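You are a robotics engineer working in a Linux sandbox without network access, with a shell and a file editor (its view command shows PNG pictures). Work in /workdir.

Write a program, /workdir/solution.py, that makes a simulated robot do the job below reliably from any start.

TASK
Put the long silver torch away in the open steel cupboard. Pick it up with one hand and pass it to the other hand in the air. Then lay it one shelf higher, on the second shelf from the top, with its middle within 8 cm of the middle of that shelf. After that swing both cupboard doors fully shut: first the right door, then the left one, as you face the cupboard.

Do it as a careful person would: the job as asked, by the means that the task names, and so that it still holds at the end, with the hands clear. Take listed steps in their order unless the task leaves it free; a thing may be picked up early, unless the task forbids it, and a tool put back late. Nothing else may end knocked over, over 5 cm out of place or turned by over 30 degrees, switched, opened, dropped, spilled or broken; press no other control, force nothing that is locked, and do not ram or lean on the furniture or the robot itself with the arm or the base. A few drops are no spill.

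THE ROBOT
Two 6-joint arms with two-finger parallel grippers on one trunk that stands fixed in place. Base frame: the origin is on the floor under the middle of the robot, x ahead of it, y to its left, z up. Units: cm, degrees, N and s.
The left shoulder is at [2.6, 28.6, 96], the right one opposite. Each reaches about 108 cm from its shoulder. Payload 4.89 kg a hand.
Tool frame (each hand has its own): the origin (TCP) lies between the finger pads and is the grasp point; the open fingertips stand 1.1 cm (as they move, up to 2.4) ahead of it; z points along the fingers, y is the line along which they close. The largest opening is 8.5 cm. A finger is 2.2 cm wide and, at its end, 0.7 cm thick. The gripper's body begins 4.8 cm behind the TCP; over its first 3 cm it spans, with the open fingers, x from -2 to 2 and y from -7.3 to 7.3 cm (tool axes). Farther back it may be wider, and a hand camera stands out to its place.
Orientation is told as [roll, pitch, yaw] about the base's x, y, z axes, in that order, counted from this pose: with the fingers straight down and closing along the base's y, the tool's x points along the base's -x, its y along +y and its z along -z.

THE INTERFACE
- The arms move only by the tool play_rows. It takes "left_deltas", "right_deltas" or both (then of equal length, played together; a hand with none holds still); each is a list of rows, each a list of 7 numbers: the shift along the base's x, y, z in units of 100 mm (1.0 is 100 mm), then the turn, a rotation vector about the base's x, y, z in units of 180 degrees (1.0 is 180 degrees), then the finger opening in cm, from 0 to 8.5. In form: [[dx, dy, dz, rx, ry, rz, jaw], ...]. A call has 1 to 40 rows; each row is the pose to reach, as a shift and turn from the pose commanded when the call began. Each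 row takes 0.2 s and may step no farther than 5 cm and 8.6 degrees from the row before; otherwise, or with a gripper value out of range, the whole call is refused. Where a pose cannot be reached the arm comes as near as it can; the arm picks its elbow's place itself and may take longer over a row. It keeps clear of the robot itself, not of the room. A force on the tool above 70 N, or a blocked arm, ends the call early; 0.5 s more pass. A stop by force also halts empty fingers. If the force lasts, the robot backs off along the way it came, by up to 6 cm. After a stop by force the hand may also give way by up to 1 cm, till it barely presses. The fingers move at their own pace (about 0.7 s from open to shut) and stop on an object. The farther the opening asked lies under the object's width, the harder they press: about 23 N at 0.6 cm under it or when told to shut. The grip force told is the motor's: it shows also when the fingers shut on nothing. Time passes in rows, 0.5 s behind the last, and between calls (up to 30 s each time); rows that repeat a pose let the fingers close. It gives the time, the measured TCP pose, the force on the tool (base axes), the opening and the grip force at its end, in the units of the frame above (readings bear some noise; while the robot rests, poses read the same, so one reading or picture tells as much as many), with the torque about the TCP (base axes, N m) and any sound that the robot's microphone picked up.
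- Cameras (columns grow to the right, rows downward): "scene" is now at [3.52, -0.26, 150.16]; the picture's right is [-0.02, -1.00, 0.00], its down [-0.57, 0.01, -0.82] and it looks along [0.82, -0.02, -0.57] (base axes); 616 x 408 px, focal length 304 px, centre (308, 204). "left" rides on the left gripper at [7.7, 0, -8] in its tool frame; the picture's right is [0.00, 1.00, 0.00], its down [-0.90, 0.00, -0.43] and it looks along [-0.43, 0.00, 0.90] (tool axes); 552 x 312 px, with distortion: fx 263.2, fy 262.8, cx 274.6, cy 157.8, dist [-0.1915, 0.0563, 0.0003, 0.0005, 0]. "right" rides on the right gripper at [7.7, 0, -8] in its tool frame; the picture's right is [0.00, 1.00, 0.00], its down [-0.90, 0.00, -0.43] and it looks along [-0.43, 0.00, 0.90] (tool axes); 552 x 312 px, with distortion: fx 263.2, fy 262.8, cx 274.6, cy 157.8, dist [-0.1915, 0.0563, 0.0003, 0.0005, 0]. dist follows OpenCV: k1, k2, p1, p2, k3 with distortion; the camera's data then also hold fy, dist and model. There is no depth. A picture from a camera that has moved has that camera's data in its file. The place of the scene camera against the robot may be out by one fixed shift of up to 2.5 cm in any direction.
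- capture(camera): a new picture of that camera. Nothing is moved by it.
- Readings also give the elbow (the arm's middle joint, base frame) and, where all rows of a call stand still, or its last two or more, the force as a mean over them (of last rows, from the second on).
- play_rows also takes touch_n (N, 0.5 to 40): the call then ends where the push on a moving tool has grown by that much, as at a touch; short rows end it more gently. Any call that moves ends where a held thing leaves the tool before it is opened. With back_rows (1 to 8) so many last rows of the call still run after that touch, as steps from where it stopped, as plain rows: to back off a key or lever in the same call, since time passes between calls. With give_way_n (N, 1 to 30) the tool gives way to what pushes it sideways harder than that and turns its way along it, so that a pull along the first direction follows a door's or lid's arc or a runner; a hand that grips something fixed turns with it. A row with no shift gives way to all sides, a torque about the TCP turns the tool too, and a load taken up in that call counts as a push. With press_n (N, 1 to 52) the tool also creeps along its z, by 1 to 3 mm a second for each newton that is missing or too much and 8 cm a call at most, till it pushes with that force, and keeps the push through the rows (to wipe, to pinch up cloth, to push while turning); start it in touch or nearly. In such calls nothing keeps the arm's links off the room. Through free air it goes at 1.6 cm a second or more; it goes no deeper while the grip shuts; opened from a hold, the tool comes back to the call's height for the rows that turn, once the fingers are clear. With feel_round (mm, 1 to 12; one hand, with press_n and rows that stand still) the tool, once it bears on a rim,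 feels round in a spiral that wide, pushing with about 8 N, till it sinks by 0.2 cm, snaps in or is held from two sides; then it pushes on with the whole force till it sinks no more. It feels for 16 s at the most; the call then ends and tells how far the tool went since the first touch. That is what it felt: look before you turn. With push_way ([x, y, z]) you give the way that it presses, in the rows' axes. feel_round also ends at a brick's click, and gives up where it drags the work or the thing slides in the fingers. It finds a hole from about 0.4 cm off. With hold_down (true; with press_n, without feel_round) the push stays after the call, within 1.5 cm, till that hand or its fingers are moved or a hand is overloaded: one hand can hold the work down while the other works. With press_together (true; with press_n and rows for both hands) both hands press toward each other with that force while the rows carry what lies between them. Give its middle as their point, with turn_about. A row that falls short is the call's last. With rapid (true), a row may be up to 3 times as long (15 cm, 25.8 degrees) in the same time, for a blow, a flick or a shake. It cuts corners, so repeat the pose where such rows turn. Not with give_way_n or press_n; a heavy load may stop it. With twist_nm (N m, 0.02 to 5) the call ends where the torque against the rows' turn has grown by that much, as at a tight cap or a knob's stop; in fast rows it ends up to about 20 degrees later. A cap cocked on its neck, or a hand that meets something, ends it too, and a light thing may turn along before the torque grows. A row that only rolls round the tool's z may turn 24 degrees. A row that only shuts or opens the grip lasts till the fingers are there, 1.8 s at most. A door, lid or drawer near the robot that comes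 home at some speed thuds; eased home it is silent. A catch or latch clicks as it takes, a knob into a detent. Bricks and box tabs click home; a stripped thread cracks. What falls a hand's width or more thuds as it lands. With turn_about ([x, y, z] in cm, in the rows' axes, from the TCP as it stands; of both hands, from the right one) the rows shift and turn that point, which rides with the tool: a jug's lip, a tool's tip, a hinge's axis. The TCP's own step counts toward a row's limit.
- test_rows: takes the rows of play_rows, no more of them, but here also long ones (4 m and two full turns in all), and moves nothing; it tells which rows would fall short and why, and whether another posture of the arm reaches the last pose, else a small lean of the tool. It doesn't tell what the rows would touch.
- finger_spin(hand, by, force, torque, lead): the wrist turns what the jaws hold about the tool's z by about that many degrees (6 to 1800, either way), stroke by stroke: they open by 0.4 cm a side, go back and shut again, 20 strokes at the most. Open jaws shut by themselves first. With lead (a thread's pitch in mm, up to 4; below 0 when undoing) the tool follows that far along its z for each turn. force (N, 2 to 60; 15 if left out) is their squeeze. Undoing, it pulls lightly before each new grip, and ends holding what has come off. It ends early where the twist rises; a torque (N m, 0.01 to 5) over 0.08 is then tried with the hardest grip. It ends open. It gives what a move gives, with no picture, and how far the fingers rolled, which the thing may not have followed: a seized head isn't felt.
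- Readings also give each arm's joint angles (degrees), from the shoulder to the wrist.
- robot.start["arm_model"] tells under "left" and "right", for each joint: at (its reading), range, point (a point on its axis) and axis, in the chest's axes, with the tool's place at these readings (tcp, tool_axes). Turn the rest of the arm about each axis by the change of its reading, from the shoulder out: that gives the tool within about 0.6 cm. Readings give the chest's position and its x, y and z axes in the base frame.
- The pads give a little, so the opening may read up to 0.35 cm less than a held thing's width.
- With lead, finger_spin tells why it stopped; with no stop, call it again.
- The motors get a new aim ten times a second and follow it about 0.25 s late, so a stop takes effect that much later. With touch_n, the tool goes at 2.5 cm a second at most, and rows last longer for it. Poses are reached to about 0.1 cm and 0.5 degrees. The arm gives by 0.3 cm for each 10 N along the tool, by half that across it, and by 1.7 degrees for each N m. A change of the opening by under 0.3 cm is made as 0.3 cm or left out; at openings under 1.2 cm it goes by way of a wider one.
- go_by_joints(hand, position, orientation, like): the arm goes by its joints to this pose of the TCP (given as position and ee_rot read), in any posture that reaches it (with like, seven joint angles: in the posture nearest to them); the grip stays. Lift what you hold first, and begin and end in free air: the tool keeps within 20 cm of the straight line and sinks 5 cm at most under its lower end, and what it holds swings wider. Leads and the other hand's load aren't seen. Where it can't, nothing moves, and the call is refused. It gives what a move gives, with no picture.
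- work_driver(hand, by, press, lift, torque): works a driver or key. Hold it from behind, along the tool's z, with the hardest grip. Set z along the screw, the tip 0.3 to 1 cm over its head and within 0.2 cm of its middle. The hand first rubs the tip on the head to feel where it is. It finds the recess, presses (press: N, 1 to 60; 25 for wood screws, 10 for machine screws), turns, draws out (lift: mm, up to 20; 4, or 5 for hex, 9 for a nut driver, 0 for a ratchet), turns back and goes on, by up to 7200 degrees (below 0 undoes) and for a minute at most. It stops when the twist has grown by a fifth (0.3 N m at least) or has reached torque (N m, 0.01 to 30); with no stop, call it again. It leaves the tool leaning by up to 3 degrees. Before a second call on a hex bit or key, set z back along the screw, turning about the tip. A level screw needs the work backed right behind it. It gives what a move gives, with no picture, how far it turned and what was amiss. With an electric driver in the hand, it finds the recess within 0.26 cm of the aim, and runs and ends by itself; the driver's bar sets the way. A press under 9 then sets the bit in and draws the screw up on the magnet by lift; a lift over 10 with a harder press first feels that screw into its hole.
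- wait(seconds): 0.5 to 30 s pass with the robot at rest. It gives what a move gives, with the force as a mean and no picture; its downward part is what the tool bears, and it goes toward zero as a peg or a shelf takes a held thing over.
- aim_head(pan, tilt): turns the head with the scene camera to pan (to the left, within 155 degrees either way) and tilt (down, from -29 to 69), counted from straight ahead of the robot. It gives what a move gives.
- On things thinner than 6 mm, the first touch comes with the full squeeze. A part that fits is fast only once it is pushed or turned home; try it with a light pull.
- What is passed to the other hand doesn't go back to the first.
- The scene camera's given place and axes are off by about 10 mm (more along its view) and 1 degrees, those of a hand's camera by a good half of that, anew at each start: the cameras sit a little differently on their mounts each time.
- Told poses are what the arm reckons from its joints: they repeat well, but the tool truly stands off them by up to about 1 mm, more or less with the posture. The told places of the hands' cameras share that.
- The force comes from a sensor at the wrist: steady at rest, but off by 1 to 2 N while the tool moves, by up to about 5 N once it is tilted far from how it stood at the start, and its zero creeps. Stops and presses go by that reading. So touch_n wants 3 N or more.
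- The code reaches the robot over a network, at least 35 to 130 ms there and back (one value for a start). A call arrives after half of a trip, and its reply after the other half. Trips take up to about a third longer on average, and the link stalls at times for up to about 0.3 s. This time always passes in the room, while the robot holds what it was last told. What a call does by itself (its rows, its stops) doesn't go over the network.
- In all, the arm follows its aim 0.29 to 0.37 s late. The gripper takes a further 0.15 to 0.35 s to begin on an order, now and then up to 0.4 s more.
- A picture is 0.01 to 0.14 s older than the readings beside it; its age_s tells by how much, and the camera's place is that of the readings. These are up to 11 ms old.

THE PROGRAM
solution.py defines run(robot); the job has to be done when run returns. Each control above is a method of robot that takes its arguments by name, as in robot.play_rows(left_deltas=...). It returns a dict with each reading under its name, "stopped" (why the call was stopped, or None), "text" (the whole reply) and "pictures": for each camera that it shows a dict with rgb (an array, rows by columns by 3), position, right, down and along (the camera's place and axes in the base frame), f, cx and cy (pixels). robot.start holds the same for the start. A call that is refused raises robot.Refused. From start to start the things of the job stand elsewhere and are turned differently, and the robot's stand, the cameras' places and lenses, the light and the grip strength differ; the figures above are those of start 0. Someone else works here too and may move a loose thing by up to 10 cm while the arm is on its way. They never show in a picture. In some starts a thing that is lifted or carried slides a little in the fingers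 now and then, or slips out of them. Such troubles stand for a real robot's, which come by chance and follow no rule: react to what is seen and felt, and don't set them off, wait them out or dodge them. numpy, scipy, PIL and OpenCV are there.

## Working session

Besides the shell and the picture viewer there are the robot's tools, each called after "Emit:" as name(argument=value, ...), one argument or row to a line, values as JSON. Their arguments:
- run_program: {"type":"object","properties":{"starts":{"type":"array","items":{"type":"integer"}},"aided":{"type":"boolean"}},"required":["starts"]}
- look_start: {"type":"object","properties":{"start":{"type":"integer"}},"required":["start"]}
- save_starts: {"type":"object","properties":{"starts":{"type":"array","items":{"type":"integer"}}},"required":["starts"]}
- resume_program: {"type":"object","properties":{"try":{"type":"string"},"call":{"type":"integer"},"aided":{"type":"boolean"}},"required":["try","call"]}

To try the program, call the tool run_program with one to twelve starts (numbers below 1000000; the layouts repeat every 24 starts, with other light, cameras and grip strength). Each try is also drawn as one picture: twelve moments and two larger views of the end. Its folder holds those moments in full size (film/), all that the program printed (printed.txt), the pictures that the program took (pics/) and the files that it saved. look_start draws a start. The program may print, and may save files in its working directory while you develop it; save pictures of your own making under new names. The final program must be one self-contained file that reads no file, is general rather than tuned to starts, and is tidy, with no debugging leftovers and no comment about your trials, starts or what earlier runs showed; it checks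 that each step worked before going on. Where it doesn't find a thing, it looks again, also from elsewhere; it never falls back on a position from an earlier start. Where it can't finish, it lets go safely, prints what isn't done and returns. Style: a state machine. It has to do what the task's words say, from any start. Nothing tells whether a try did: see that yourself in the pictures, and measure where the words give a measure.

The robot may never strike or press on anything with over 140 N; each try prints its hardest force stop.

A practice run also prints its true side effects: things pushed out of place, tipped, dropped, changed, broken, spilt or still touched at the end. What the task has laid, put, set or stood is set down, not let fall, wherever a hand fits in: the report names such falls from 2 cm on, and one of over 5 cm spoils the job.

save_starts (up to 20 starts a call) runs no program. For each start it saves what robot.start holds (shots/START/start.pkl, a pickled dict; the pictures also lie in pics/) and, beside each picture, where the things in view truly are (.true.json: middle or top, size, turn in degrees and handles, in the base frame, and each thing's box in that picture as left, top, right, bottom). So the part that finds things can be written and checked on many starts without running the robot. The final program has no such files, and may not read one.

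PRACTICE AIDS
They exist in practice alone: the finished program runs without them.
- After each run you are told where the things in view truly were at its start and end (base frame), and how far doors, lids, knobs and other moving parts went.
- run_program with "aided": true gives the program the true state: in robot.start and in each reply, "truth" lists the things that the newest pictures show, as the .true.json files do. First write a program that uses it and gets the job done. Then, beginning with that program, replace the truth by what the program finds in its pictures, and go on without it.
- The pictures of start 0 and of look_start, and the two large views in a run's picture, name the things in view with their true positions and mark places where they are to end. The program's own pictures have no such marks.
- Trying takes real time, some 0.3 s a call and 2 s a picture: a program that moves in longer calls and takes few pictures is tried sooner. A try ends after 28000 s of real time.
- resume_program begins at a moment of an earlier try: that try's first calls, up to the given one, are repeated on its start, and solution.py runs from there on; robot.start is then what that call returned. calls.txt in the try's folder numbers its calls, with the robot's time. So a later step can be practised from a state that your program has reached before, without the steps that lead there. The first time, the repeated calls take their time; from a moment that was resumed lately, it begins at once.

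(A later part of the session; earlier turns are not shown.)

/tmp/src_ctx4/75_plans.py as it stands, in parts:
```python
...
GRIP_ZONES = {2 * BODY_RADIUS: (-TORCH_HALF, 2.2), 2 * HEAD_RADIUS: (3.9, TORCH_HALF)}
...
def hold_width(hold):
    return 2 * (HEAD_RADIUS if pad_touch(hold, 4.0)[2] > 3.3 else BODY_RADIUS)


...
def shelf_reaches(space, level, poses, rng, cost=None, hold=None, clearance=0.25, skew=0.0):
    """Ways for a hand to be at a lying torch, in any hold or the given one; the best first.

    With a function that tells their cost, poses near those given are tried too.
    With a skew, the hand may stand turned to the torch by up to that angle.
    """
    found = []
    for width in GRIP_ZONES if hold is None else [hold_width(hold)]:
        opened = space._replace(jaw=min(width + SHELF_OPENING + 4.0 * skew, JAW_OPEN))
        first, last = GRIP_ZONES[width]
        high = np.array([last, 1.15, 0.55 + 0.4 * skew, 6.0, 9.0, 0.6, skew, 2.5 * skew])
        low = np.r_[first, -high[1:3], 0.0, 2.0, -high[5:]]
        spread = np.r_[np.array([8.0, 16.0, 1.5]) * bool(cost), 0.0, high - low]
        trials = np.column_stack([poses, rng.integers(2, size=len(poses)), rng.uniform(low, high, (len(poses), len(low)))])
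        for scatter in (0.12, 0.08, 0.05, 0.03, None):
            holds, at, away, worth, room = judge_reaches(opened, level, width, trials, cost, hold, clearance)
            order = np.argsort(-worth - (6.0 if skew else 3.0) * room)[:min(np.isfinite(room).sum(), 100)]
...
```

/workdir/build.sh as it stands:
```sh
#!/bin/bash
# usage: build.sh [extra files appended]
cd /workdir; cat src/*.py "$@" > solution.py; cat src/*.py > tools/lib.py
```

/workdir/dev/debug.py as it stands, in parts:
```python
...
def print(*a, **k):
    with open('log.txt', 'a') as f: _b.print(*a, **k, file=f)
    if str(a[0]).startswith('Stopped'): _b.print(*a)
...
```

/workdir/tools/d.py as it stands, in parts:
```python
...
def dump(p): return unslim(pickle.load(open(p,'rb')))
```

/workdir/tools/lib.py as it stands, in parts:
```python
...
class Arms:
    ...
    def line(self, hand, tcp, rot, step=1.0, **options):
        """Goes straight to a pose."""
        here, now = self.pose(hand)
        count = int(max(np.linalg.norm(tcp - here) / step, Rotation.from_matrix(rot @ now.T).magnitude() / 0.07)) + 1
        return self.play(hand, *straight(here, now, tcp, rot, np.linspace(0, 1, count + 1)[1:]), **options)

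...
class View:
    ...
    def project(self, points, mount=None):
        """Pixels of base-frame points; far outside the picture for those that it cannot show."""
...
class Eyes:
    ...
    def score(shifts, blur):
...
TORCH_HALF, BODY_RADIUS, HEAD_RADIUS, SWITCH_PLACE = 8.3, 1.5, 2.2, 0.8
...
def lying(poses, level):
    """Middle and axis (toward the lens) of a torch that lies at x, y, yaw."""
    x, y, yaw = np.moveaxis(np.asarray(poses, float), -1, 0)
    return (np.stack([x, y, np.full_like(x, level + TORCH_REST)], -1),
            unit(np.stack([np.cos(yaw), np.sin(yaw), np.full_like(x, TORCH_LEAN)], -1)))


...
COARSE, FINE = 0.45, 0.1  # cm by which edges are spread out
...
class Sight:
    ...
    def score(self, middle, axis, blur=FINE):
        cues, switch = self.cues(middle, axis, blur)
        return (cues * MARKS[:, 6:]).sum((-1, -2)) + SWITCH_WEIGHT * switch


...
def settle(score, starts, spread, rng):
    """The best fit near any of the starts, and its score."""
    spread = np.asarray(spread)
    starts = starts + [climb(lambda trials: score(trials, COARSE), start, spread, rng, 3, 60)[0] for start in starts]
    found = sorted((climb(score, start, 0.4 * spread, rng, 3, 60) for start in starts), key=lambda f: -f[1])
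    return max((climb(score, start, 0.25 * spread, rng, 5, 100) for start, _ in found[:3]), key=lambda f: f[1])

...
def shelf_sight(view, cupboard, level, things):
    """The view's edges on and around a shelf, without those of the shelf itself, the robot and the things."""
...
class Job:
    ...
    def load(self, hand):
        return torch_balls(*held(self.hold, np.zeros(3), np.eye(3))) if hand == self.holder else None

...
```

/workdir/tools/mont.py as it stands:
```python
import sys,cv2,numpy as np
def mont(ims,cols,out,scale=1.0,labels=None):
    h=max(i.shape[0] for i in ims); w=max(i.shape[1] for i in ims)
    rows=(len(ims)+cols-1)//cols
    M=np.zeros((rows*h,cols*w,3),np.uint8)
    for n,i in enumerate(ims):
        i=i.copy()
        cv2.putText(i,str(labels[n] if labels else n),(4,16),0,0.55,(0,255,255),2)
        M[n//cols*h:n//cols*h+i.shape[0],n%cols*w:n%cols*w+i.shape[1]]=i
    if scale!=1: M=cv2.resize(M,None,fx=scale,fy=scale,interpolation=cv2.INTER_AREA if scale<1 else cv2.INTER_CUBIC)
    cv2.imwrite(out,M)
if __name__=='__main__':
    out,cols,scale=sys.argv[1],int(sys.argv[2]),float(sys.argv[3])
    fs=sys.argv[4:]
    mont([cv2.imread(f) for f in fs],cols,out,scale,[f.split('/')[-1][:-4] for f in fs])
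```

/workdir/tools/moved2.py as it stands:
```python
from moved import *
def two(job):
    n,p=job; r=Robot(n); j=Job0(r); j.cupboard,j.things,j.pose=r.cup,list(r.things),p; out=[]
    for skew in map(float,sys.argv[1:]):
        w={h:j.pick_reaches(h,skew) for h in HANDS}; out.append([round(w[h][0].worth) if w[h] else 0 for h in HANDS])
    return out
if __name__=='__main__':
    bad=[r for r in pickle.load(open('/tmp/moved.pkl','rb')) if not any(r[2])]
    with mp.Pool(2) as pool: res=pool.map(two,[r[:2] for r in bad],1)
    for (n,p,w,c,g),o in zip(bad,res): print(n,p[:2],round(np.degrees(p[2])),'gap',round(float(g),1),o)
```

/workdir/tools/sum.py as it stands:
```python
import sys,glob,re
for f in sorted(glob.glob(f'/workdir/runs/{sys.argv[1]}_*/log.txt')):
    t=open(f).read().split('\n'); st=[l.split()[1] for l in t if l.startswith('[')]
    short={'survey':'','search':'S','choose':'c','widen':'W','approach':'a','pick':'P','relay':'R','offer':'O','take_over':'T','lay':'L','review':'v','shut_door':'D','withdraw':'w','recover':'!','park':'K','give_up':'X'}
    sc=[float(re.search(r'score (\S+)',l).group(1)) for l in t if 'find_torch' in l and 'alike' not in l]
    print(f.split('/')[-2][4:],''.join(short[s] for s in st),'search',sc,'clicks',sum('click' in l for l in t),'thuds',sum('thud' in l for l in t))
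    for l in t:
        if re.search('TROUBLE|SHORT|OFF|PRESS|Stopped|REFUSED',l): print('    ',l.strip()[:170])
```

```bash
cd /workdir && python tools/sum.py 017; for s in 0 1 2 3 5 6; do echo "== $s"; grep -E "skew|grip |find_hold|TROUBLE|stopped|reach " runs/017_start$s/log.txt | grep -v "touch" | cut -c1-190 | head -16; done
```

```text
start0 ScaPScaPScaPOTLvDDw search [12.0, 4.3, 2.6, 8.3, 3.9, 0.9, 7.5] clicks 2 thuds 0
start1 ScaPScaPOTLvDDw search [14.5, 13.4] clicks 2 thuds 0
start2 ScaPOTLvDDw search [16.1] clicks 2 thuds 0
start3 ScaPScaPScaScaPOTLLvDDw search [13.6, 12.0, 12.5, 17.0] clicks 2 thuds 0
start5 ScaPOTLvDDw search [14.1] clicks 2 thuds 0
start6 ScaPOTLvDDw search [16.2] clicks 2 thuds 0
== 0
   skew left 38.0 jaw 8.5
   skew right -39.0 jaw 8.5
   reach right 29.2 [6.36 -0.35 223|b2.0 4.5..7.5] offer
      grip right 6.24 [[2.6, 0.3, 2.9], [0.2, 0.8, 3.3]]
   skew left 28.0 jaw 8.2
   skew right -37.0 jaw 8.5
   reach right 29.2 [6.23 -0.34 221|b2.0 4.5..7.4] offer
      grip right 6.19 [[2.7, 0.1, 2.8], [-0.1, 0.2, 0.7]]
   skew left 0.0 jaw 5.0
   skew right 0.0 jaw 5.0
   reach left 22.5 [-1.08 1.01 34|b1.6 -1.7..0.9] offer
      grip left 2.97 [[1.1, 0.4, 1.4], [6.5, -1.9, -1.3]]
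   find_hold#17 [-1.08 1.01 34|b1.6 -1.7..0.9] -> [-1.08 1.18 34|b1.4 -1.6..1.1] score 13.3 | true [-1.02 1.00 34|b1.6 -1.7..1.0] 0.0
   find_hold#18 [-1.08 1.18 34|b1.4 -1.6..1.1] -> [-1.01 1.05 34|b1.5 -1.6..1.0] score 30.1 | true [-1.12 0.47 40|b2.0 -2.2..0.7] 0.2
      grip right 4.37 [[4.2, 2.7, 3.3], [-2.5, -0.7, 1.2]]
   find_hold#19 [6.04 0.33 234|b2.5 4.6..7.7] -> [6.11 0.12 234|b2.3 4.4..8.0] score 19.8 | true [6.04 0.30 234|b2.5 4.6..7.8] 0.5
== 1
   skew left -35.0 jaw 8.5
   skew right -39.0 jaw 8.2
   reach left 28.4 [6.12 0.43 38|b2.0 5.1..7.8] offer
      grip left 6.15 [[-2.3, 1.7, 1.8], [1.1, 0.5, 1.3]]
   skew left -39.0 jaw 8.2
   skew right -38.0 jaw 8.2
   reach right 29.2 [-0.56 1.11 34|b1.5 -1.1..1.5] offer
      grip right 2.83 [[-2.2, -5.1, 6.5], [1.5, 2.1, 0.8]]
   find_hold#9 [-0.56 1.11 34|b1.5 -1.1..1.5] -> [-0.84 1.21 34|b1.3 -1.3..1.3] score 16.0 | true [-0.79 1.12 34|b1.4 -1.4..1.3] 0.4
   find_hold#10 [-0.84 1.21 34|b1.3 -1.3..1.3] -> [-0.79 1.16 33|b1.4 -1.3..1.3] score 28.8 | true [-0.84 1.00 34|b1.6 -1.5..1.1] 0.2
      grip left 4.24 [[-2.2, -0.6, -1.3], [3.4, 7.4, -8.1]]
   find_hold#11 [6.13 0.33 231|b2.6 4.8..7.9] -> [6.10 0.46 231|b2.7 4.9..7.7] score 18.5 | true [6.08 0.46 230|b2.7 4.9..7.7] 0.2
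   find_hold#12 [6.10 0.46 231|b2.7 4.9..7.7] -> [6.14 0.39 231|b2.6 4.9..7.8] score 7.5 | true [6.02 0.34 229|b2.6 4.7..7.8] 0.0
      stopped: row 5 (left hand): the force on the tool changed by as much as w | t 187.7
      stopped: row 16 (right hand): the force on the tool changed by as much as | t 239.8
      stopped: row 15 (left hand): the force on the tool changed by as much as  | t 284.7
== 2
   skew left 37.0 jaw 8.2
   skew right 24.0 jaw 8.2
   reach left 30.8 [-2.31 1.09 26|b1.5 -3.0..-0.6] offer
      grip left 2.96 [[-0.1, 0.9, 0.2], [-1.1, 0.8, 0.8]]
   find_hold#5 [-2.31 1.09 26|b1.5 -3.0..-0.6] -> [-2.46 1.19 27|b1.4 -3.1..-0.6] score 14.7 | true [-2.49 1.20 25|b1.4 -3.1..-0.7] 0.1
   find_hold#6 [-2.46 1.19 27|b1.4 -3.1..-0.6] -> [-2.56 1.27 26|b1.3 -3.2..-0.7] score 34.5 | true [-2.52 1.14 26|b1.4 -3.2..-0.7] 1.1
      grip right 4.2 [[1.3, -0.1, -4.2], [-1.2, 0.1, 0.3]]
   find_hold#7 [6.31 -0.27 222|b2.1 4.6..7.6] -> [6.58 -0.32 223|b2.0 4.8..7.8] score 20.6 | true [6.45 -0.31 221|b2.1 4.7..7.6] 0.4
   find_hold#8 [6.58 -0.32 223|b2.0 4.8..7.8] -> [6.50 -0.40 222|b2.0 4.7..7.6] score 6.2 | true [6.45 -0.18 222|b2.2 4.8..7.8] 0.2
      stopped: row 5 (right hand): the force on the tool changed by as much as  | t 140.5
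      stopped: row 17 (right hand): the force on the tool changed by as much as | t 193.1
      stopped: row 15 (left hand): the force on the tool changed by as much as  | t 240.0
== 3
   skew right 42.0 jaw 8.5
   reach right 29.1 [5.82 0.40 38|b2.0 4.7..7.5] offer
      grip right 6.21 [[-0.2, -0.6, 0.5], [-0.9, 1.6, 0.6]]
   skew right 39.0 jaw 8.5
   reach right 29.1 [5.76 0.35 37|b2.1 4.6..7.4] offer
      grip right 6.21 [[-0.4, -0.1, 0.2], [-0.6, 2.1, 0.9]]
   skew right 0.0 jaw 6.4
   reach right 19.0 [5.45 1.21 25|b1.2 4.8..7.2] offer
   skew right 0.0 jaw 6.4
   reach right 19.5 [6.22 1.24 -4|b1.0 5.0..7.2] offer
      grip right 4.29 [[-0.4, -0.6, 0.3], [0.4, 0.6, 0.7]]
   find_hold#15 [6.22 1.24 -4|b1.0 5.0..7.2] -> [6.42 1.12 -4|b1.1 5.2..7.4] score 12.6 | true [6.34 1.18 -3|b1.1 5.2..7.4] 0.4
   find_hold#16 [6.42 1.12 -4|b1.1 5.2..7.4] -> [6.37 1.30 -4|b1.0 5.2..7.4] score 18.4 | true [6.32 1.36 -3|b0.9 5.1..7.3] 0.7
      grip left 2.88 [[1.8, 0.6, -0.2], [1.6, -1.2, -2.2]]
   find_hold#17 [-4.66 0.66 42|b1.8 -5.5..-2.6] -> [-4.70 1.09 39|b1.4 -5.2..-2.4] score 23.0 | true [-4.70 0.62 42|b1.9 -5.6..-2.7] 0.5
   find_hold#18 [-4.70 1.09 39|b1.4 -5.2..-2.4] -> [-5.67 1.19 44|b1.3 -6.1..-3.5] score 11.6 | true [-5.75 0.62 46|b1.8 -6.7..-3.5] 0.3
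== 5
   skew left 32.0 jaw 8.2
   skew right -31.0 jaw 8.2
   reach right 30.0 [-2.50 1.05 24|b1.5 -3.2..-0.8] offer
      grip right 2.89 [[-3.6, -1.1, 5.2], [-0.9, -0.8, 2.6]]
   find_hold#5 [-2.50 1.05 24|b1.5 -3.2..-0.8] -> [-2.89 1.03 25|b1.6 -3.6..-1.2] score 10.0 | true [-2.81 1.05 24|b1.5 -3.5..-1.1] 0.6
   find_hold#6 [-2.89 1.03 25|b1.6 -3.6..-1.2] -> [-2.89 1.04 24|b1.6 -3.6..-1.2] score 29.3 | true [-2.78 1.08 24|b1.5 -3.5..-1.1] 0.2
      grip left 4.2 [[-1.4, 0.3, 0.3], [-3.4, -2.2, 0.5]]
   find_hold#7 [6.02 0.08 228|b2.4 4.5..7.8] -> [5.95 -0.02 227|b2.3 4.3..7.6] score 14.3 | true [6.08 0.88 235|b3.0 5.4..7.4] 0.2
   find_hold#8 [5.95 -0.02 227|b2.3 4.3..7.6] -> [6.04 -0.15 228|b2.1 4.2..7.5] score 10.2 | true [6.12 -0.10 227|b2.2 4.4..7.6] 0.3
      stopped: row 5 (left hand): the force on the tool changed by as much as w | t 144.6
      stopped: row 17 (right hand): the force on the tool changed by as much as | t 214.7
      stopped: row 15 (left hand): the force on the tool changed by as much as  | t 263.4
== 6
   skew left 37.0 jaw 8.2
   skew right 35.0 jaw 8.2
   reach left 29.5 [-2.71 1.06 34|b1.5 -3.3..-0.6] offer
      grip left 2.99 [[0.4, -1.4, 2.5], [0.3, -0.8, 0.4]]
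   find_hold#5 [-2.71 1.06 34|b1.5 -3.3..-0.6] -> [-3.67 1.32 36|b1.2 -4.1..-1.5] score 12.5 | true [-3.59 1.18 35|b1.4 -4.1..-1.4] 0.1
   find_hold#6 [-3.67 1.32 36|b1.2 -4.1..-1.5] -> [-3.66 1.33 35|b1.2 -4.1..-1.5] score 33.9 | true [-3.68 1.26 34|b1.3 -4.2..-1.5] 0.6
      grip right 4.4 [[-1.2, -1.4, -6.6], [0.4, 0.4, 1.6]]
   find_hold#7 [6.55 -0.33 225|b2.0 4.6..7.8] -> [6.70 -0.40 226|b1.9 4.7..7.9] score 23.0 | true [6.56 -0.66 224|b1.7 4.4..7.5] 0.1
   find_hold#8 [6.70 -0.40 226|b1.9 4.7..7.9] -> [6.56 -0.51 226|b1.8 4.5..7.6] score 10.7 | true [6.62 -0.39 225|b1.9 4.7..7.8] 0.2
      stopped: row 5 (right hand): the force on the tool changed by as much as  | t 130.4
      stopped: row 17 (right hand): the force on the tool changed by as much as | t 182.5
      stopped: row 16 (left hand): the force on the tool changed by as much as  | t 226.9
```

```bash
cd /workdir && python - <<'EOF'
p='src/75_plans.py'; s=open(p).read()
s=s.replace('''    With a skew, the hand may stand turned to the torch by up to that angle.
    """
    found = []
    for width in GRIP_ZONES if hold is None else [hold_width(hold)]:
''','''    With a skew, the hand may stand turned to the torch's body by up to that angle; the fingers then turn it into line.
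    """
    found = []
    for width in [2 * BODY_RADIUS] if skew else GRIP_ZONES if hold is None else [hold_width(hold)]:
''')
open(p,'w').write(s)
EOF
./build.sh; cd tools; export OMP_NUM_THREADS=1 OPENBLAS_NUM_THREADS=1; time python moved2.py 0.6 0.8 1.0
```

```text
0 [103.9  -1.2] -92 gap 8.0 [[0, 14], [13, 19], [13, 19]]
7 [88.  14.2] 179 gap 2.4 [[16, 15], [16, 15], [17, 16]]
8 [113.2   8.3] -154 gap 2.3 [[0, 0], [0, 0], [0, 0]]
9 [112.8  -4.5] -101 gap 15.8 [[0, 0], [0, 0], [0, 0]]
9 [105.5 -14.5] -101 gap 11.2 [[0, 18], [0, 19], [0, 19]]
9 [110.7 -11.3] -111 gap 15.7 [[0, 0], [0, 0], [0, 0]]
12 [83.1 25.2] 98 gap 0.8 [[0, 0], [0, 0], [0, 0]]
12 [81.7 27.7] 102 gap 1.6 [[15, 0], [15, 15], [16, 16]]
12 [83.4 24.6] 96 gap 0.8 [[0, 0], [0, 0], [0, 0]]
13 [103.4 -11.1] 113 gap 6.6 [[0, 15], [0, 14], [0, 14]]
13 [100.3 -11.4] 93 gap 1.8 [[0, 17], [0, 17], [0, 17]]
13 [ 98.9 -13.8] 103 gap 0.9 [[0, 0], [0, 0], [0, 0]]
13 [105.5  -6.2] 100 gap 8.9 [[0, 0], [0, 19], [0, 18]]
16 [103.5  -5.5] -82 gap 15.2 [[0, 20], [13, 19], [13, 20]]
17 [92.2 13.9] 170 gap 1.5 [[16, 16], [16, 16], [16, 17]]
19 [108.    4.3] -80 gap 12.0 [[16, 0], [17, 0], [18, 0]]
19 [107.2  14. ] -79 gap 2.3 [[19, 0], [19, 0], [20, 0]]
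19 [106.8   7.1] -73 gap 9.4 [[20, 0], [20, 0], [20, 0]]
20 [120.3  40.4] 146 gap 2.9 [[0, 0], [0, 0], [0, 0]]
20 [110.2  40.6] 124 gap 0.7 [[20, 0], [20, 0], [20, 0]]
20 [115.5  25.9] 122 gap 11.1 [[0, 0], [0, 0], [0, 0]]
20 [116.8  40.5] 131 gap 1.4 [[0, 0], [0, 0], [0, 0]]
real	1m1.837s
user	1m46.557s
sys	0m12.788s
```

```bash
cd /workdir; python - <<'EOF'
import json,pickle,numpy as np
for n in range(24):
    tr={t['name']:t for t in json.load(open(f'shots/{n}/pics/000_scene.true.json'))['things']}
    top=tr['second supply cupboard shelf']['top']; t=tr['torch']
    print(n,top[:2],t['centre'][:2],t['yaw'])
s=pickle.load(open('shots/4/start.pkl','rb'))
for j in s['arm_model']['right']['joints'] if 'joints' in s['arm_model']['right'] else [s['arm_model']['right']]: print(j)
EOF
```

```text
0 [98.5, 0.0] [95.4, 2.5] -75.0
1 [98.5, 0.0] [87.1, 3.5] 91.0
2 [98.5, 0.0] [83.0, -2.7] -25.0
3 [103.5, -5.0] [96.9, -25.0] -124.0
4 [98.5, 30.0] [102.5, 23.0] 143.0
5 [98.5, 5.0] [84.4, 0.7] 14.0
6 [98.5, 10.0] [96.9, 18.6] 0.0
7 [93.5, 0.0] [78.8, 11.9] 180.0
8 [103.5, -5.0] [103.9, 5.2] -162.0
9 [98.5, 0.0] [103.5, -4.8] -118.0
10 [98.5, 0.0] [99.0, 1.0] -12.0
11 [98.5, 0.0] [85.5, -0.8] 167.0
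12 [98.5, -5.0] [81.4, 18.7] 113.0
13 [98.5, 0.0] [97.2, -4.0] 102.0
14 [103.5, 5.0] [87.5, 10.5] -90.0
15 [98.5, 0.0] [99.8, 3.6] 174.0
16 [98.5, 0.0] [95.6, -9.6] -88.0
17 [98.5, 0.0] [83.6, 8.9] 159.0
18 [98.5, 0.0] [85.4, 11.0] 8.0
19 [103.5, 5.0] [99.6, 9.2] -78.0
20 [108.5, 30.0] [112.2, 34.6] 139.0
21 [98.5, 0.0] [82.1, -2.1] 51.0
22 [108.5, 30.0] [112.5, 35.0] -169.0
23 [98.5, 0.0] [83.2, 6.3] -26.0
{'at': [0.71, -20.66, 0.0, 93.8, 73.15, 90.04, 0.7], 'range': [[-170.0, 170.0], [-95.0, 112.0], [0.0, 0.0], [2.0, 164.0], [-66.0, 273.0], [-170.0, 170.0], [-175.0, 175.0]], 'point': [[6.0, -42.0, 0.0], [5.83, -28.2, 0.0], [5.83, -28.2, 0.0], [-9.0, -41.49, 39.77], [28.51, -41.02, 51.14], [28.35, -28.32, 51.14], [38.35, -28.2, 41.14]], 'axis': [[0.0, 0.0, 1.0], [-0.0125, 0.9999, 0.0], [0.0, 0.0, 0.0], [-0.0125, 0.9999, 0.0], [0.0125, -0.9999, 0.0], [-0.9999, -0.0125, -0.0002], [0.0002, -0.0006, -1.0]], 'slides': [False, False, False, False, False, False, False], 'tcp': [38.35, -28.21, 26.94], 'tool_axes': [[-1.0, -0.0003, -0.0002], [-0.0003, 1.0, -0.0006], [0.0002, -0.0006, -1.0]]}
```

```bash
cd /workdir && grep -E "find_torch|^\[" runs/017_start0/log.txt | cut -c1-170 | head -40; cat tools/train.py
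```

```text
[0] survey hand=None holder=None
[12] search hand=left holder=None
   find_torch#1 n1 [94.99  2.43] -75.1 score 12.0  | true ([95.4, 2.5, 78.1], -75.0, 0)
[22] choose hand=left holder=None
[22] approach hand=right holder=None
   find_torch#2 n1 [95.22  2.27] -75.0 score 16.5 alike 0.97 | true ([95.4, 2.5, 78.1], -75.0, 0)
   find_torch#2 n2 [95.22  2.36] -74.9 score 26.8 alike 0.98 | true ([95.4, 2.5, 78.1], -75.0, 0)
[60] pick hand=right holder=None
   find_torch#3 n1 [95.31  2.43] -75.5 score 18.0 alike 0.99 | true ([95.4, 2.5, 78.1], -75.0, 0)
   find_torch#4 n1 [95.41  1.86] -74.7 score 16.2 alike 0.90 | true ([95.4, 2.5, 78.1], -75.0, 0)
[80] search hand=right holder=None
   find_torch#5 n1 [95.33  2.39] -73.5 score 4.3  | true ([95.5, 2.5, 78.1], -74.0, 0)
   find_torch#6 n2 [95.35  2.31] -73.3 score 2.6  | true ([95.5, 2.5, 78.1], -74.0, 0)
   find_torch#7 n3 [95.36  2.43] -73.8 score 8.3  | true ([95.5, 2.5, 78.1], -74.0, 0)
[103] choose hand=right holder=None
[103] approach hand=right holder=None
   find_torch#8 n1 [95.28  2.57] -73.4 score 18.2 alike 0.99 | true ([95.5, 2.5, 78.1], -74.0, 0)
   find_torch#8 n4 [95.33  2.45] -73.5 score 25.3 alike 1.00 | true ([95.5, 2.5, 78.1], -74.0, 0)
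[131] pick hand=right holder=None
   find_torch#9 n1 [95.53  2.59] -75.7 score 18.3 alike 0.93 | true ([95.5, 2.5, 78.1], -74.0, 0)
   find_torch#10 n1 [95.53  2.05] -73.9 score 15.5 alike 0.93 | true ([95.5, 2.5, 78.1], -74.0, 0)
[155] search hand=right holder=None
   find_torch#11 n1 [95.4   2.48] -73.7 score 3.9  | true ([95.6, 2.6, 78.1], -74.0, 0)
   find_torch#12 n2 [95.47  2.41] -73.4 score 0.9  | true ([95.6, 2.6, 78.1], -74.0, 0)
   find_torch#13 n3 [95.53  2.49] -74.2 score 7.5  | true ([95.6, 2.6, 78.1], -74.0, 0)
[179] choose hand=right holder=None
[179] approach hand=left holder=None
   find_torch#14 n1 [95.5   2.63] -73.8 score 17.1 alike 0.99 | true ([95.6, 2.6, 78.1], -74.0, 0)
   find_torch#14 n4 [95.5   2.58] -73.8 score 23.7 alike 0.99 | true ([95.6, 2.6, 78.1], -74.0, 0)
[222] pick hand=left holder=None
   find_torch#15 n1 [95.43  2.73] -73.8 score 20.0 alike 0.99 | true ([95.6, 2.6, 78.1], -74.0, 0)
   find_torch#16 n1 [95.48  2.68] -73.6 score 17.1 alike 1.00 | true ([95.6, 2.6, 78.1], -74.0, 0)
[243] offer hand=left holder=left
[264] take_over hand=left holder=left
[281] lay hand=right holder=right
[310] review hand=right holder=None
   find_torch#21 n1 [97.28 -0.08] -145.3 score 13.2 alike 0.92 | true ([97.5, 0.3, 112.7], -144.0, 36)
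   find_torch#21 n1 [97.28 -0.08] -145.3 score 13.2 alike 0.92 | true ([97.5, 0.3, 112.7], -144.0, 36)
[310] shut_door hand=right holder=None
[368] shut_door hand=right holder=None
"""fits the weights of the torch marks; usage: train.py ROUNDS [fresh]"""
from d import *
import lib,glob,os
from scipy.optimize import minimize
from scipy.special import logsumexp
K=len(MARK_GROUPS); MEMBER=np.repeat(np.eye(K,dtype=np.float32),[len(g) for g in MARK_GROUPS],axis=0)
names='body cone head grooves headrim tailrim headface tailface lens step knurl smooth beside beyond'.split()
def files():
    fs=sorted(f for f in glob.glob('/workdir/runs/0*/*.pkl') if f.endswith(('torch.pkl','hold.pkl')) and f.split('runs/')[1][:3]>='010')
    return [f for i,f in enumerate(fs) if 'probe' not in f or i%2]
def setw(w):
    lib.MARKS[:,6:]=MEMBER@w[:-1].reshape(K,4); lib.SWITCH_WEIGHT=float(w[-1])
def getw(): return np.r_[np.array([g[0][6:] for g in MARK_GROUPS]).ravel(),SWITCH_WEIGHT]
class Sample:
    def __init__(s,f):
        s.f=f.split('runs/')[1][:-4]; a,out,true=dump(f); s.ok=bool(true); s.hold='hold' in f; s.out=out
        if not s.ok: return
        s.views=a[0] if isinstance(a[0],list) else [a[0]]
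        if s.hold:
            if len(true)<5 or pad_touch(true[4],4.0)[0]<0.3 or not 2<s.views[0].tool[2]<9 or not any(2.3<v.tool[2]<4.9 for v in s.views if v.tool): s.ok=False; return
            s.tcp,s.rot=a[1],a[2]; s.true=[np.array(true[4])]; s.sights=[hand_sight(v,a[1]) for v in s.views]; s.exp=np.array(a[3],float)
        else:
            s.level=a[2]; s.cup=a[1]; s.things=a[3]
            if abs(true[0][2]-s.level)>5: s.ok=False; return
            y=np.radians(true[1]); n=np.array([-np.sin(y),np.cos(y)]); k=np.sin(np.radians(true[2]))
            s.true=[np.r_[np.array(true[0][:2])-0.28*k*g*n,y+0.057*k*g] for g in(-1,1)]
            s.sights=[shelf_sight(v,a[1],a[2],a[3]) for v in s.views]
    def place(s,p): return held(p,s.tcp,s.rot) if s.hold else lying(p,s.level)
    def score(s,p,blur=FINE): return sum(g.score(*s.place(p),blur) for g in s.sights)
    def feats(s,p,blur=FINE):
        out=0
        for g in s.sights:
            c,sw=g.cues(*s.place(p),blur); out=out+np.column_stack([np.einsum('nmc,mk->nkc',c,MEMBER).reshape(len(p),-1),sw])
        return out.astype(np.float32)
    def err(s,p):
        m,ax=s.place(p); e=[]
        for t in s.true:
            m0,a0=s.place(t); e.append(np.maximum(*[np.linalg.norm(m-m0+k*(ax-a0),axis=-1) for k in(-6,6)]))
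        return np.min(e,0)
    def away(s,p):
        m,ax=s.place(p); m0,a0=s.place(s.true[0]); k=np.linspace(-8,8,5)[:,None]
        return np.linalg.norm((m[:,None]+k*ax[:,None])[:,:,None]-(m0+k*a0),axis=-1).min((1,2))>7
    def candidates(s,rng):
        t=s.true[0]; sp=np.array([1,0.6,0.1]) if s.hold else np.array([1,1,0.1])
        if s.hold: wide=t+rng.uniform([-8,-2,-1.5],[8,2,1.5],(2000,3)); wide=wide[pad_touch(wide,4.0)[0]>0.0]; far=[]
        else:
            wide=t+rng.normal(size=(1500,3))*[5,5,0.3]+np.outer(rng.integers(2,size=1500),[0,0,np.pi])
            g=shelf_grid(s.cup,s.level+2,0.9,-1); v=s.sights[0].view; b=v.sample(s.sights[0].contrast,v.project(g)); g=g[np.argsort(-b)[:1200]]
            g=np.column_stack([np.tile(g[:,:2],(4,1)),rng.uniform(-3.2,3.2,4*len(g))]); g=g[s.away(g)]; far=peaks(s.score,g,[3,3,.5],3) if len(g)>50 else []
        starts=list(s.true)+([] if s.hold else [t+[0,0,np.pi]])+peaks(s.score,wide,[1.5,1.5,.2],5)+far
        out=[t+rng.normal(size=(100,3))*sp*0.25,t+rng.normal(size=(60,3))*sp,wide[:20]]
        for i,st in enumerate(starts):
            if i>=len(s.true): st=climb(lambda p:s.score(p,COARSE),st,sp,rng,2,50)[0]
            b=climb(s.score,st,sp*0.25,rng,3,50)[0]; out.append(b+rng.normal(size=(8,3))*sp*0.1*(np.arange(8)>0)[:,None])
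        P=np.vstack(out); return s.feats(P),s.err(P),(np.zeros(len(P),bool) if s.hold else s.away(P))
def fit(data,hold,w0,l2=1.0):
    prior=np.zeros((K,4)); prior[:8]=[0.7,0.3,0,-0.4]; prior=np.r_[prior.ravel(),2.0]
    lo=np.full((K,4),-9.);hi=-lo; lo[:10,0]=0; hi[:10,3]=0; lo[-1]=hi[-1]=0
    def loss(w):
        L=l2*((w-prior)**2).sum(); g=2*l2*(w-prior)
        for (F,e,away),h in zip(data,hold):
            tol=0.45 if h else 0.6; sc=F@w; good=e<tol
            if not good.any(): continue
            a=np.r_[sc+2.0*np.clip(e-tol,0,2),-9 if h else 9.0]; la=logsumexp(a); lg=logsumexp(sc[good]); d=la-lg; k=1/(1+d/6)
            L+=6*np.log1p(d/6); g=g+k*(np.exp(a-la)[:-1]@F-np.exp(sc[good]-lg)@F[good])
            if away.any():
                a=np.r_[sc[away],3.0]; la=logsumexp(a); d=la-3; L+=6*np.log1p(d/6); g=g+np.exp(a-la)[:-1]@F[away]/(1+d/6)
        return L,g
    r=minimize(loss,w0,jac=True,method='L-BFGS-B',bounds=list(zip(np.r_[lo.ravel(),0],np.r_[hi.ravel(),9]))); return r.x,r.fun
def report(tags,hold,data,w,long=False):
    E=np.array([e[(F@w).argmax()] for F,e,_ in data]); top=np.array([(F@w).max() for F,_,_ in data]); hold=np.array(hold)
    for kind in(False,True):
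        k=hold==kind; print('  hold ' if kind else '  shelf',k.sum(),np.percentile(E[k],[50,80,90,95,100]),(E[k]>1).sum(),'top',np.percentile(top[k],[0,5,25,50]))
    print('  absent',np.percentile([(F[a]@w).max() for F,e,a in data if a.any()],[50,90,97,100]),flush=True)
    if long: print([(t[4:].replace('start','').replace('_hold',''),round(float(e),1)) for t,e in zip(tags,E) if e>1])
def show(w):
    print('; '.join(f'{n} {w[4*i:4*i+4]}' for i,n in enumerate(names)),'switch',w[-1])
def store(w):
    import re
    p='/workdir/src/58_torch.py'; lines=open(p).read().split('\n'); i0=lines.index('MARK_GROUPS = [')+1
    for i in range(K-1):
        ms=list(re.finditer(r'\((-?\d+\.\d+), (-?\d+\.\d+), (-?\d+\.\d+), (-?\d+\.\d+)\)(?=\),|, 1|, out)',lines[i0+i])); m=ms[-1]
        lines[i0+i]=lines[i0+i][:m.start()]+'('+', '.join(str(round(float(x),2)+0.0) for x in w[4*i:4*i+4])+')'+lines[i0+i][m.end():]
    open(p,'w').write(re.sub(r'SWITCH_WEIGHT = [\d.]+',f'SWITCH_WEIGHT = {w[-1]:.1f}','\n'.join(lines)))
def mine(job):
    f,w,seed=job; setw(w); s=Sample(f)
    return (s.f,s.hold,s.candidates(np.random.default_rng(seed))) if s.ok else None
if __name__=='__main__':
    import multiprocessing as mp
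    cv2.setNumThreads(1); w=getw(); old={}
    for it in range(int(sys.argv[1])):
        with mp.Pool(2) as pool: got=[r for r in pool.map(mine,[(f,w,it) for f in files()],4) if r]
        tags,hold,data=zip(*got); print('round',it,'mined'); report(tags,hold,data,w,it==int(sys.argv[1])-1)
        data=[tuple(np.concatenate(x) for x in zip(d,old[t])) if t in old else d for t,d in zip(tags,data)]; old=dict(zip(tags,data))
        w,L=fit(data,hold,w); print('loss',round(L,1))
    report(tags,hold,data,w,True); show(w); store(w); pickle.dump((tags,hold,data),open('/tmp/data.pkl','wb'))
```

```bash
cd /workdir && cat tools/d.py; cat > tools/low.py <<'EOF'
from d import *
import glob
fs=sys.argv[1:]; ims=[]
for f in fs:
    a,out,true=dump(f); v=a[0][0]; s=shelf_sight(v,*a[1:]); pose=np.r_[true[0][:2],np.radians(true[1])] if true else out[0][0]
    p,sc=settle(lambda P,b=FINE:s.score(*lying(P,a[2]),b),[pose],[0.3,0.3,0.03],np.random.default_rng(0))
    c=v.project(lying(p,a[2])[0]).astype(int); x0=np.clip(c[0]-80,0,v.size[0]-160); y0=np.clip(c[1]-55,0,v.size[1]-110)
    crop=lambda im:cv2.resize(im[y0:y0+110,x0:x0+160],None,fx=2.5,fy=2.5,interpolation=cv2.INTER_CUBIC)
    e=np.repeat((255*np.clip(s.crests[...,2],0,1))[...,None],3,2); e[...,2]=np.maximum(e[...,2],120*(1-s.usable))
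    ims.append(np.vstack([crop(v.rgb),crop(e.astype(np.float32))])); print(f,v.name,round(float(sc),1))
cv2.imwrite('/workdir/pics/low.png',np.clip(np.hstack(ims),0,255)[...,::-1].astype(np.uint8))
EOF
cd tools && python low.py ../runs/017_start0/{01,05,06,07}_find_torch.pkl
```

```text
import sys,json,pickle,time
sys.path.insert(0,'/workdir/tools')
from lib import *
from mont import mont
np.set_printoptions(precision=2,suppress=True,linewidth=170)
class Fake:
    def __init__(s,st): s.start=st
def shot(s):
    st=pickle.load(open(f'/workdir/shots/{s}/start.pkl','rb'))
    arms=Arms(Fake(st)); eyes=Eyes(arms)
    views=[eyes.view(n,st['pictures'][n]) for n in ('scene','left','right')]
    tr={t['name']:t for t in json.load(open(f'/workdir/shots/{s}/pics/000_scene.true.json'))['things']}
    top=tr['second supply cupboard shelf']['top']
    return arms,eyes,views,Cupboard(top[0],top[1],0,{h:np.radians(100) for h in HANDS}),tr['torch']
def big(v,s=2,gain=None):
    im=v.rgb[:,:,::-1]; gain=gain or 110/np.median(im)
    return cv2.resize(np.clip(im*gain,0,255).astype(np.uint8),None,fx=s,fy=s,interpolation=cv2.INTER_CUBIC)
def dots(im,px,s=2,c=(0,255,0),r=1):
    for p in np.reshape(px,(-1,2)):
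        if np.isfinite(p).all() and p[0]>-50 and np.abs(p).max()<5000: cv2.circle(im,tuple(int(round(x)) for x in ((p+.5)*s-.5)*8),int(r*8),c,-1,cv2.LINE_AA,3)
    return im
def draw_things(im,v,things,s):
    for x,y,hx,hy,lo,hi,yaw,r in things:
        a=np.linspace(0,6.283,28)
        if r: P=np.array([(x+r*np.cos(t),y+r*np.sin(t),z) for t in a for z in(lo,hi)])
        else:
            c=np.array([(-1,-1),(1,-1),(1,1),(-1,1),(-1,-1)])*[hx,hy]; e=np.vstack([np.linspace(c[i],c[i+1],10) for i in range(4)])@turn(2,yaw)[:2,:2].T+[x,y]
            P=np.array([(*p,z) for p in e for z in(lo,hi)])
        dots(im,v.project(P),s,(0,255,255),0.8)
    return im
def unslim(v):
    if isinstance(v,tuple) and len(v)==2 and isinstance(v[0],str):
        if v[0]=='View':
            o=View.__new__(View); o.__dict__.update(v[1]); o.rgb=o.rgb.astype(np.float32); o.light=np.log(o.rgb.mean(2)+12.0); return o
        o=Cupboard.__new__(Cupboard); o.__dict__.update(v[1]); return o
    if isinstance(v,list): return [unslim(x) for x in v]
    return v
def dump(p): return unslim(pickle.load(open(p,'rb')))
../runs/017_start0/01_find_torch.pkl left 12.0
../runs/017_start0/05_find_torch.pkl right 4.3
../runs/017_start0/06_find_torch.pkl right 1.8
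../runs/017_start0/07_find_torch.pkl right 7.4
```

View /workdir/pics/low.png

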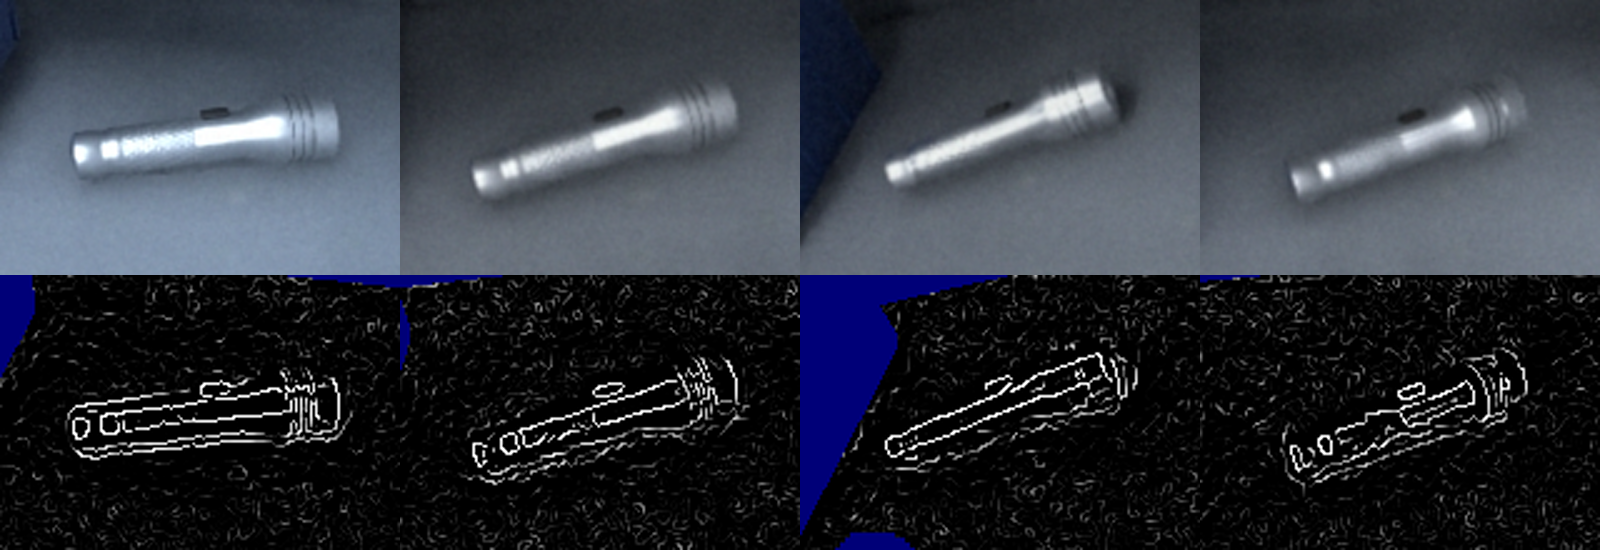

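```bash
cd /workdir && cp src/58_torch.py /tmp/58_old.py && ./build.sh && cd tools && export OMP_NUM_THREADS=1 OPENBLAS_NUM_THREADS=1 && time python train.py 3 2>&1 | cut -c1-900
```

```text
round 0 mined
  shelf 286 [ 0.26  0.39  0.47  0.59 29.98] 5 top [ 0.29  4.19  9.35 12.59]
  hold  198 [ 0.48  0.91  1.35  2.35 18.79] 35 top [ 3.17  6.93 12.22 16.28]
  absent [0.22 1.19 2.   3.31]
loss 528.9
round 1 mined
  shelf 286 [0.3  0.44 0.58 0.75 2.41] 9 top [ 1.88  7.38 12.25 15.68]
  hold  198 [ 0.46  1.12  2.07  7.76 22.58] 49 top [ 6.11 11.76 14.97 20.24]
  absent [1.25 2.4  3.04 5.  ]
loss 565.4
round 2 mined
  shelf 286 [ 0.31  0.43  0.51  0.73 39.53] 9 top [ 0.08  6.45 14.22 17.84]
  hold  198 [ 0.57  1.74  2.81  8.56 21.56] 71 top [ 7.81 10.76 17.79 25.25]
  absent [0.32 2.46 3.04 4.38]
[('24/04_find', 1.2), ('24/08_find', 3.3), ('26/03_find', 2.0), ('26/05_find', 1.9), ('27/05_find', 2.3), ('27/06_refind_torch', 39.5), ('28/10_find', 1.9), ('29/05_find', 1.3), ('29/06_find', 1.2), ('30/05_find', 2.1), ('30/06_find', 1.7), ('30/07_find', 8.1), ('31/07_probe', 4.9), ('31/11_find', 3.4), ('31/13_probe', 1.5), ('33/04_probe', 12.0), ('33/10_probe', 1.7), ('33/12_probe', 1.8), ('34/10_probe', 3.5), ('34/11_find', 1.4), ('34/12_probe', 2.2), ('34/14_probe', 2.0), ('35/05_probe', 2.3), ('35/09_probe', 1.2), ('35/11_probe', 1.2), ('36/04_find_torch', 1.1), ('36/07_probe', 1.1), ('37/01_find_torch', 1.5), ('37/10_probe', 1.3), ('37/11_find', 1.2), ('38/04_probe', 13.4), ('38/06_probe', 13.5), ('39/09_probe', 3.5), ('40/01_find_torch', 2.0), ('40/05_probe', 1.7), ('40/07_probe', 1.8), ('40/09_probe', 4.0), ('40/11_probe', 2.6), ('40/13_find', 2.2), ('41/05_probe', 3.7), ('44/01_
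loss 646.1
  shelf 286 [ 0.26  0.39  0.47  0.59 12.24] 6 top [ 1.    5.98 11.62 15.58]
  hold  198 [ 0.5   0.93  1.36  2.3  18.79] 36 top [ 6.    9.47 14.52 19.76]
  absent [0.11 1.21 2.06 4.06]
[('24/05_find', 5.6), ('24/08_find', 8.8), ('26/05_find', 14.5), ('29/05_find', 1.1), ('29/06_find', 1.1), ('30/07_find', 5.2), ('31/01_find_torch', 1.2), ('33/04_probe', 1.9), ('33/10_probe', 1.6), ('33/11_find', 1.1), ('33/12_probe', 1.3), ('37/10_probe', 1.4), ('38/02_refind_torch', 2.4), ('38/04_probe', 13.9), ('38/06_probe', 18.8), ('39/05_probe', 1.1), ('39/11_find', 1.4), ('40/09_probe', 1.0), ('40/15_probe', 1.5), ('41/03_probe', 2.3), ('41/05_probe', 2.4), ('44/01_find_torch', 1.1), ('44/12_find', 2.3), ('45/10_find', 1.0), ('46/14_find', 1.0), ('46/15_find', 1.5), ('49/05_find', 1.1), ('50/05_find', 1.1), ('47/06_find', 1.4), ('47/07_find', 1.5), ('50/07_find', 13.2), ('52/05_find', 1.0), ('53/07_find', 1.3), ('55/05_find', 1.5), ('59/08_find', 1.3), ('60/01_find_torch', 1.2), ('61/09_find', 1.1), ('0/06_find_torch', 12.2), ('0/12_find_torch', 1.3), ('0/19_find', 1.1), ('1/12_f
body [ 1.01 -0.21  0.65 -0.47]; cone [ 0.43 -0.07  0.69 -0.42]; head [ 0.4   0.2   0.07 -0.23]; grooves [ 0.03  0.76  0.38 -0.51]; headrim [ 0.99  0.52 -0.44 -0.39]; tailrim [ 1.14  0.    0.4  -0.4 ]; headface [ 0.81  0.29  1.14 -0.96]; tailface [ 0.84 -0.11  0.4  -0.35]; lens [ 0.    0.32  0.97 -0.98]; step [ 0.62  0.49 -0.34 -0.15]; knurl [ 0.25 -0.19  0.57  0.03]; smooth [-0.05 -0.79  0.21  0.3 ]; beside [-0.36 -0.02 -0.58 -0.46]; beyond [-0.81 -0.52 -0.08 -0.19] switch 3.292434019712838
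real	7m42.867s
user	13m50.564s
sys	0m36.876s
```

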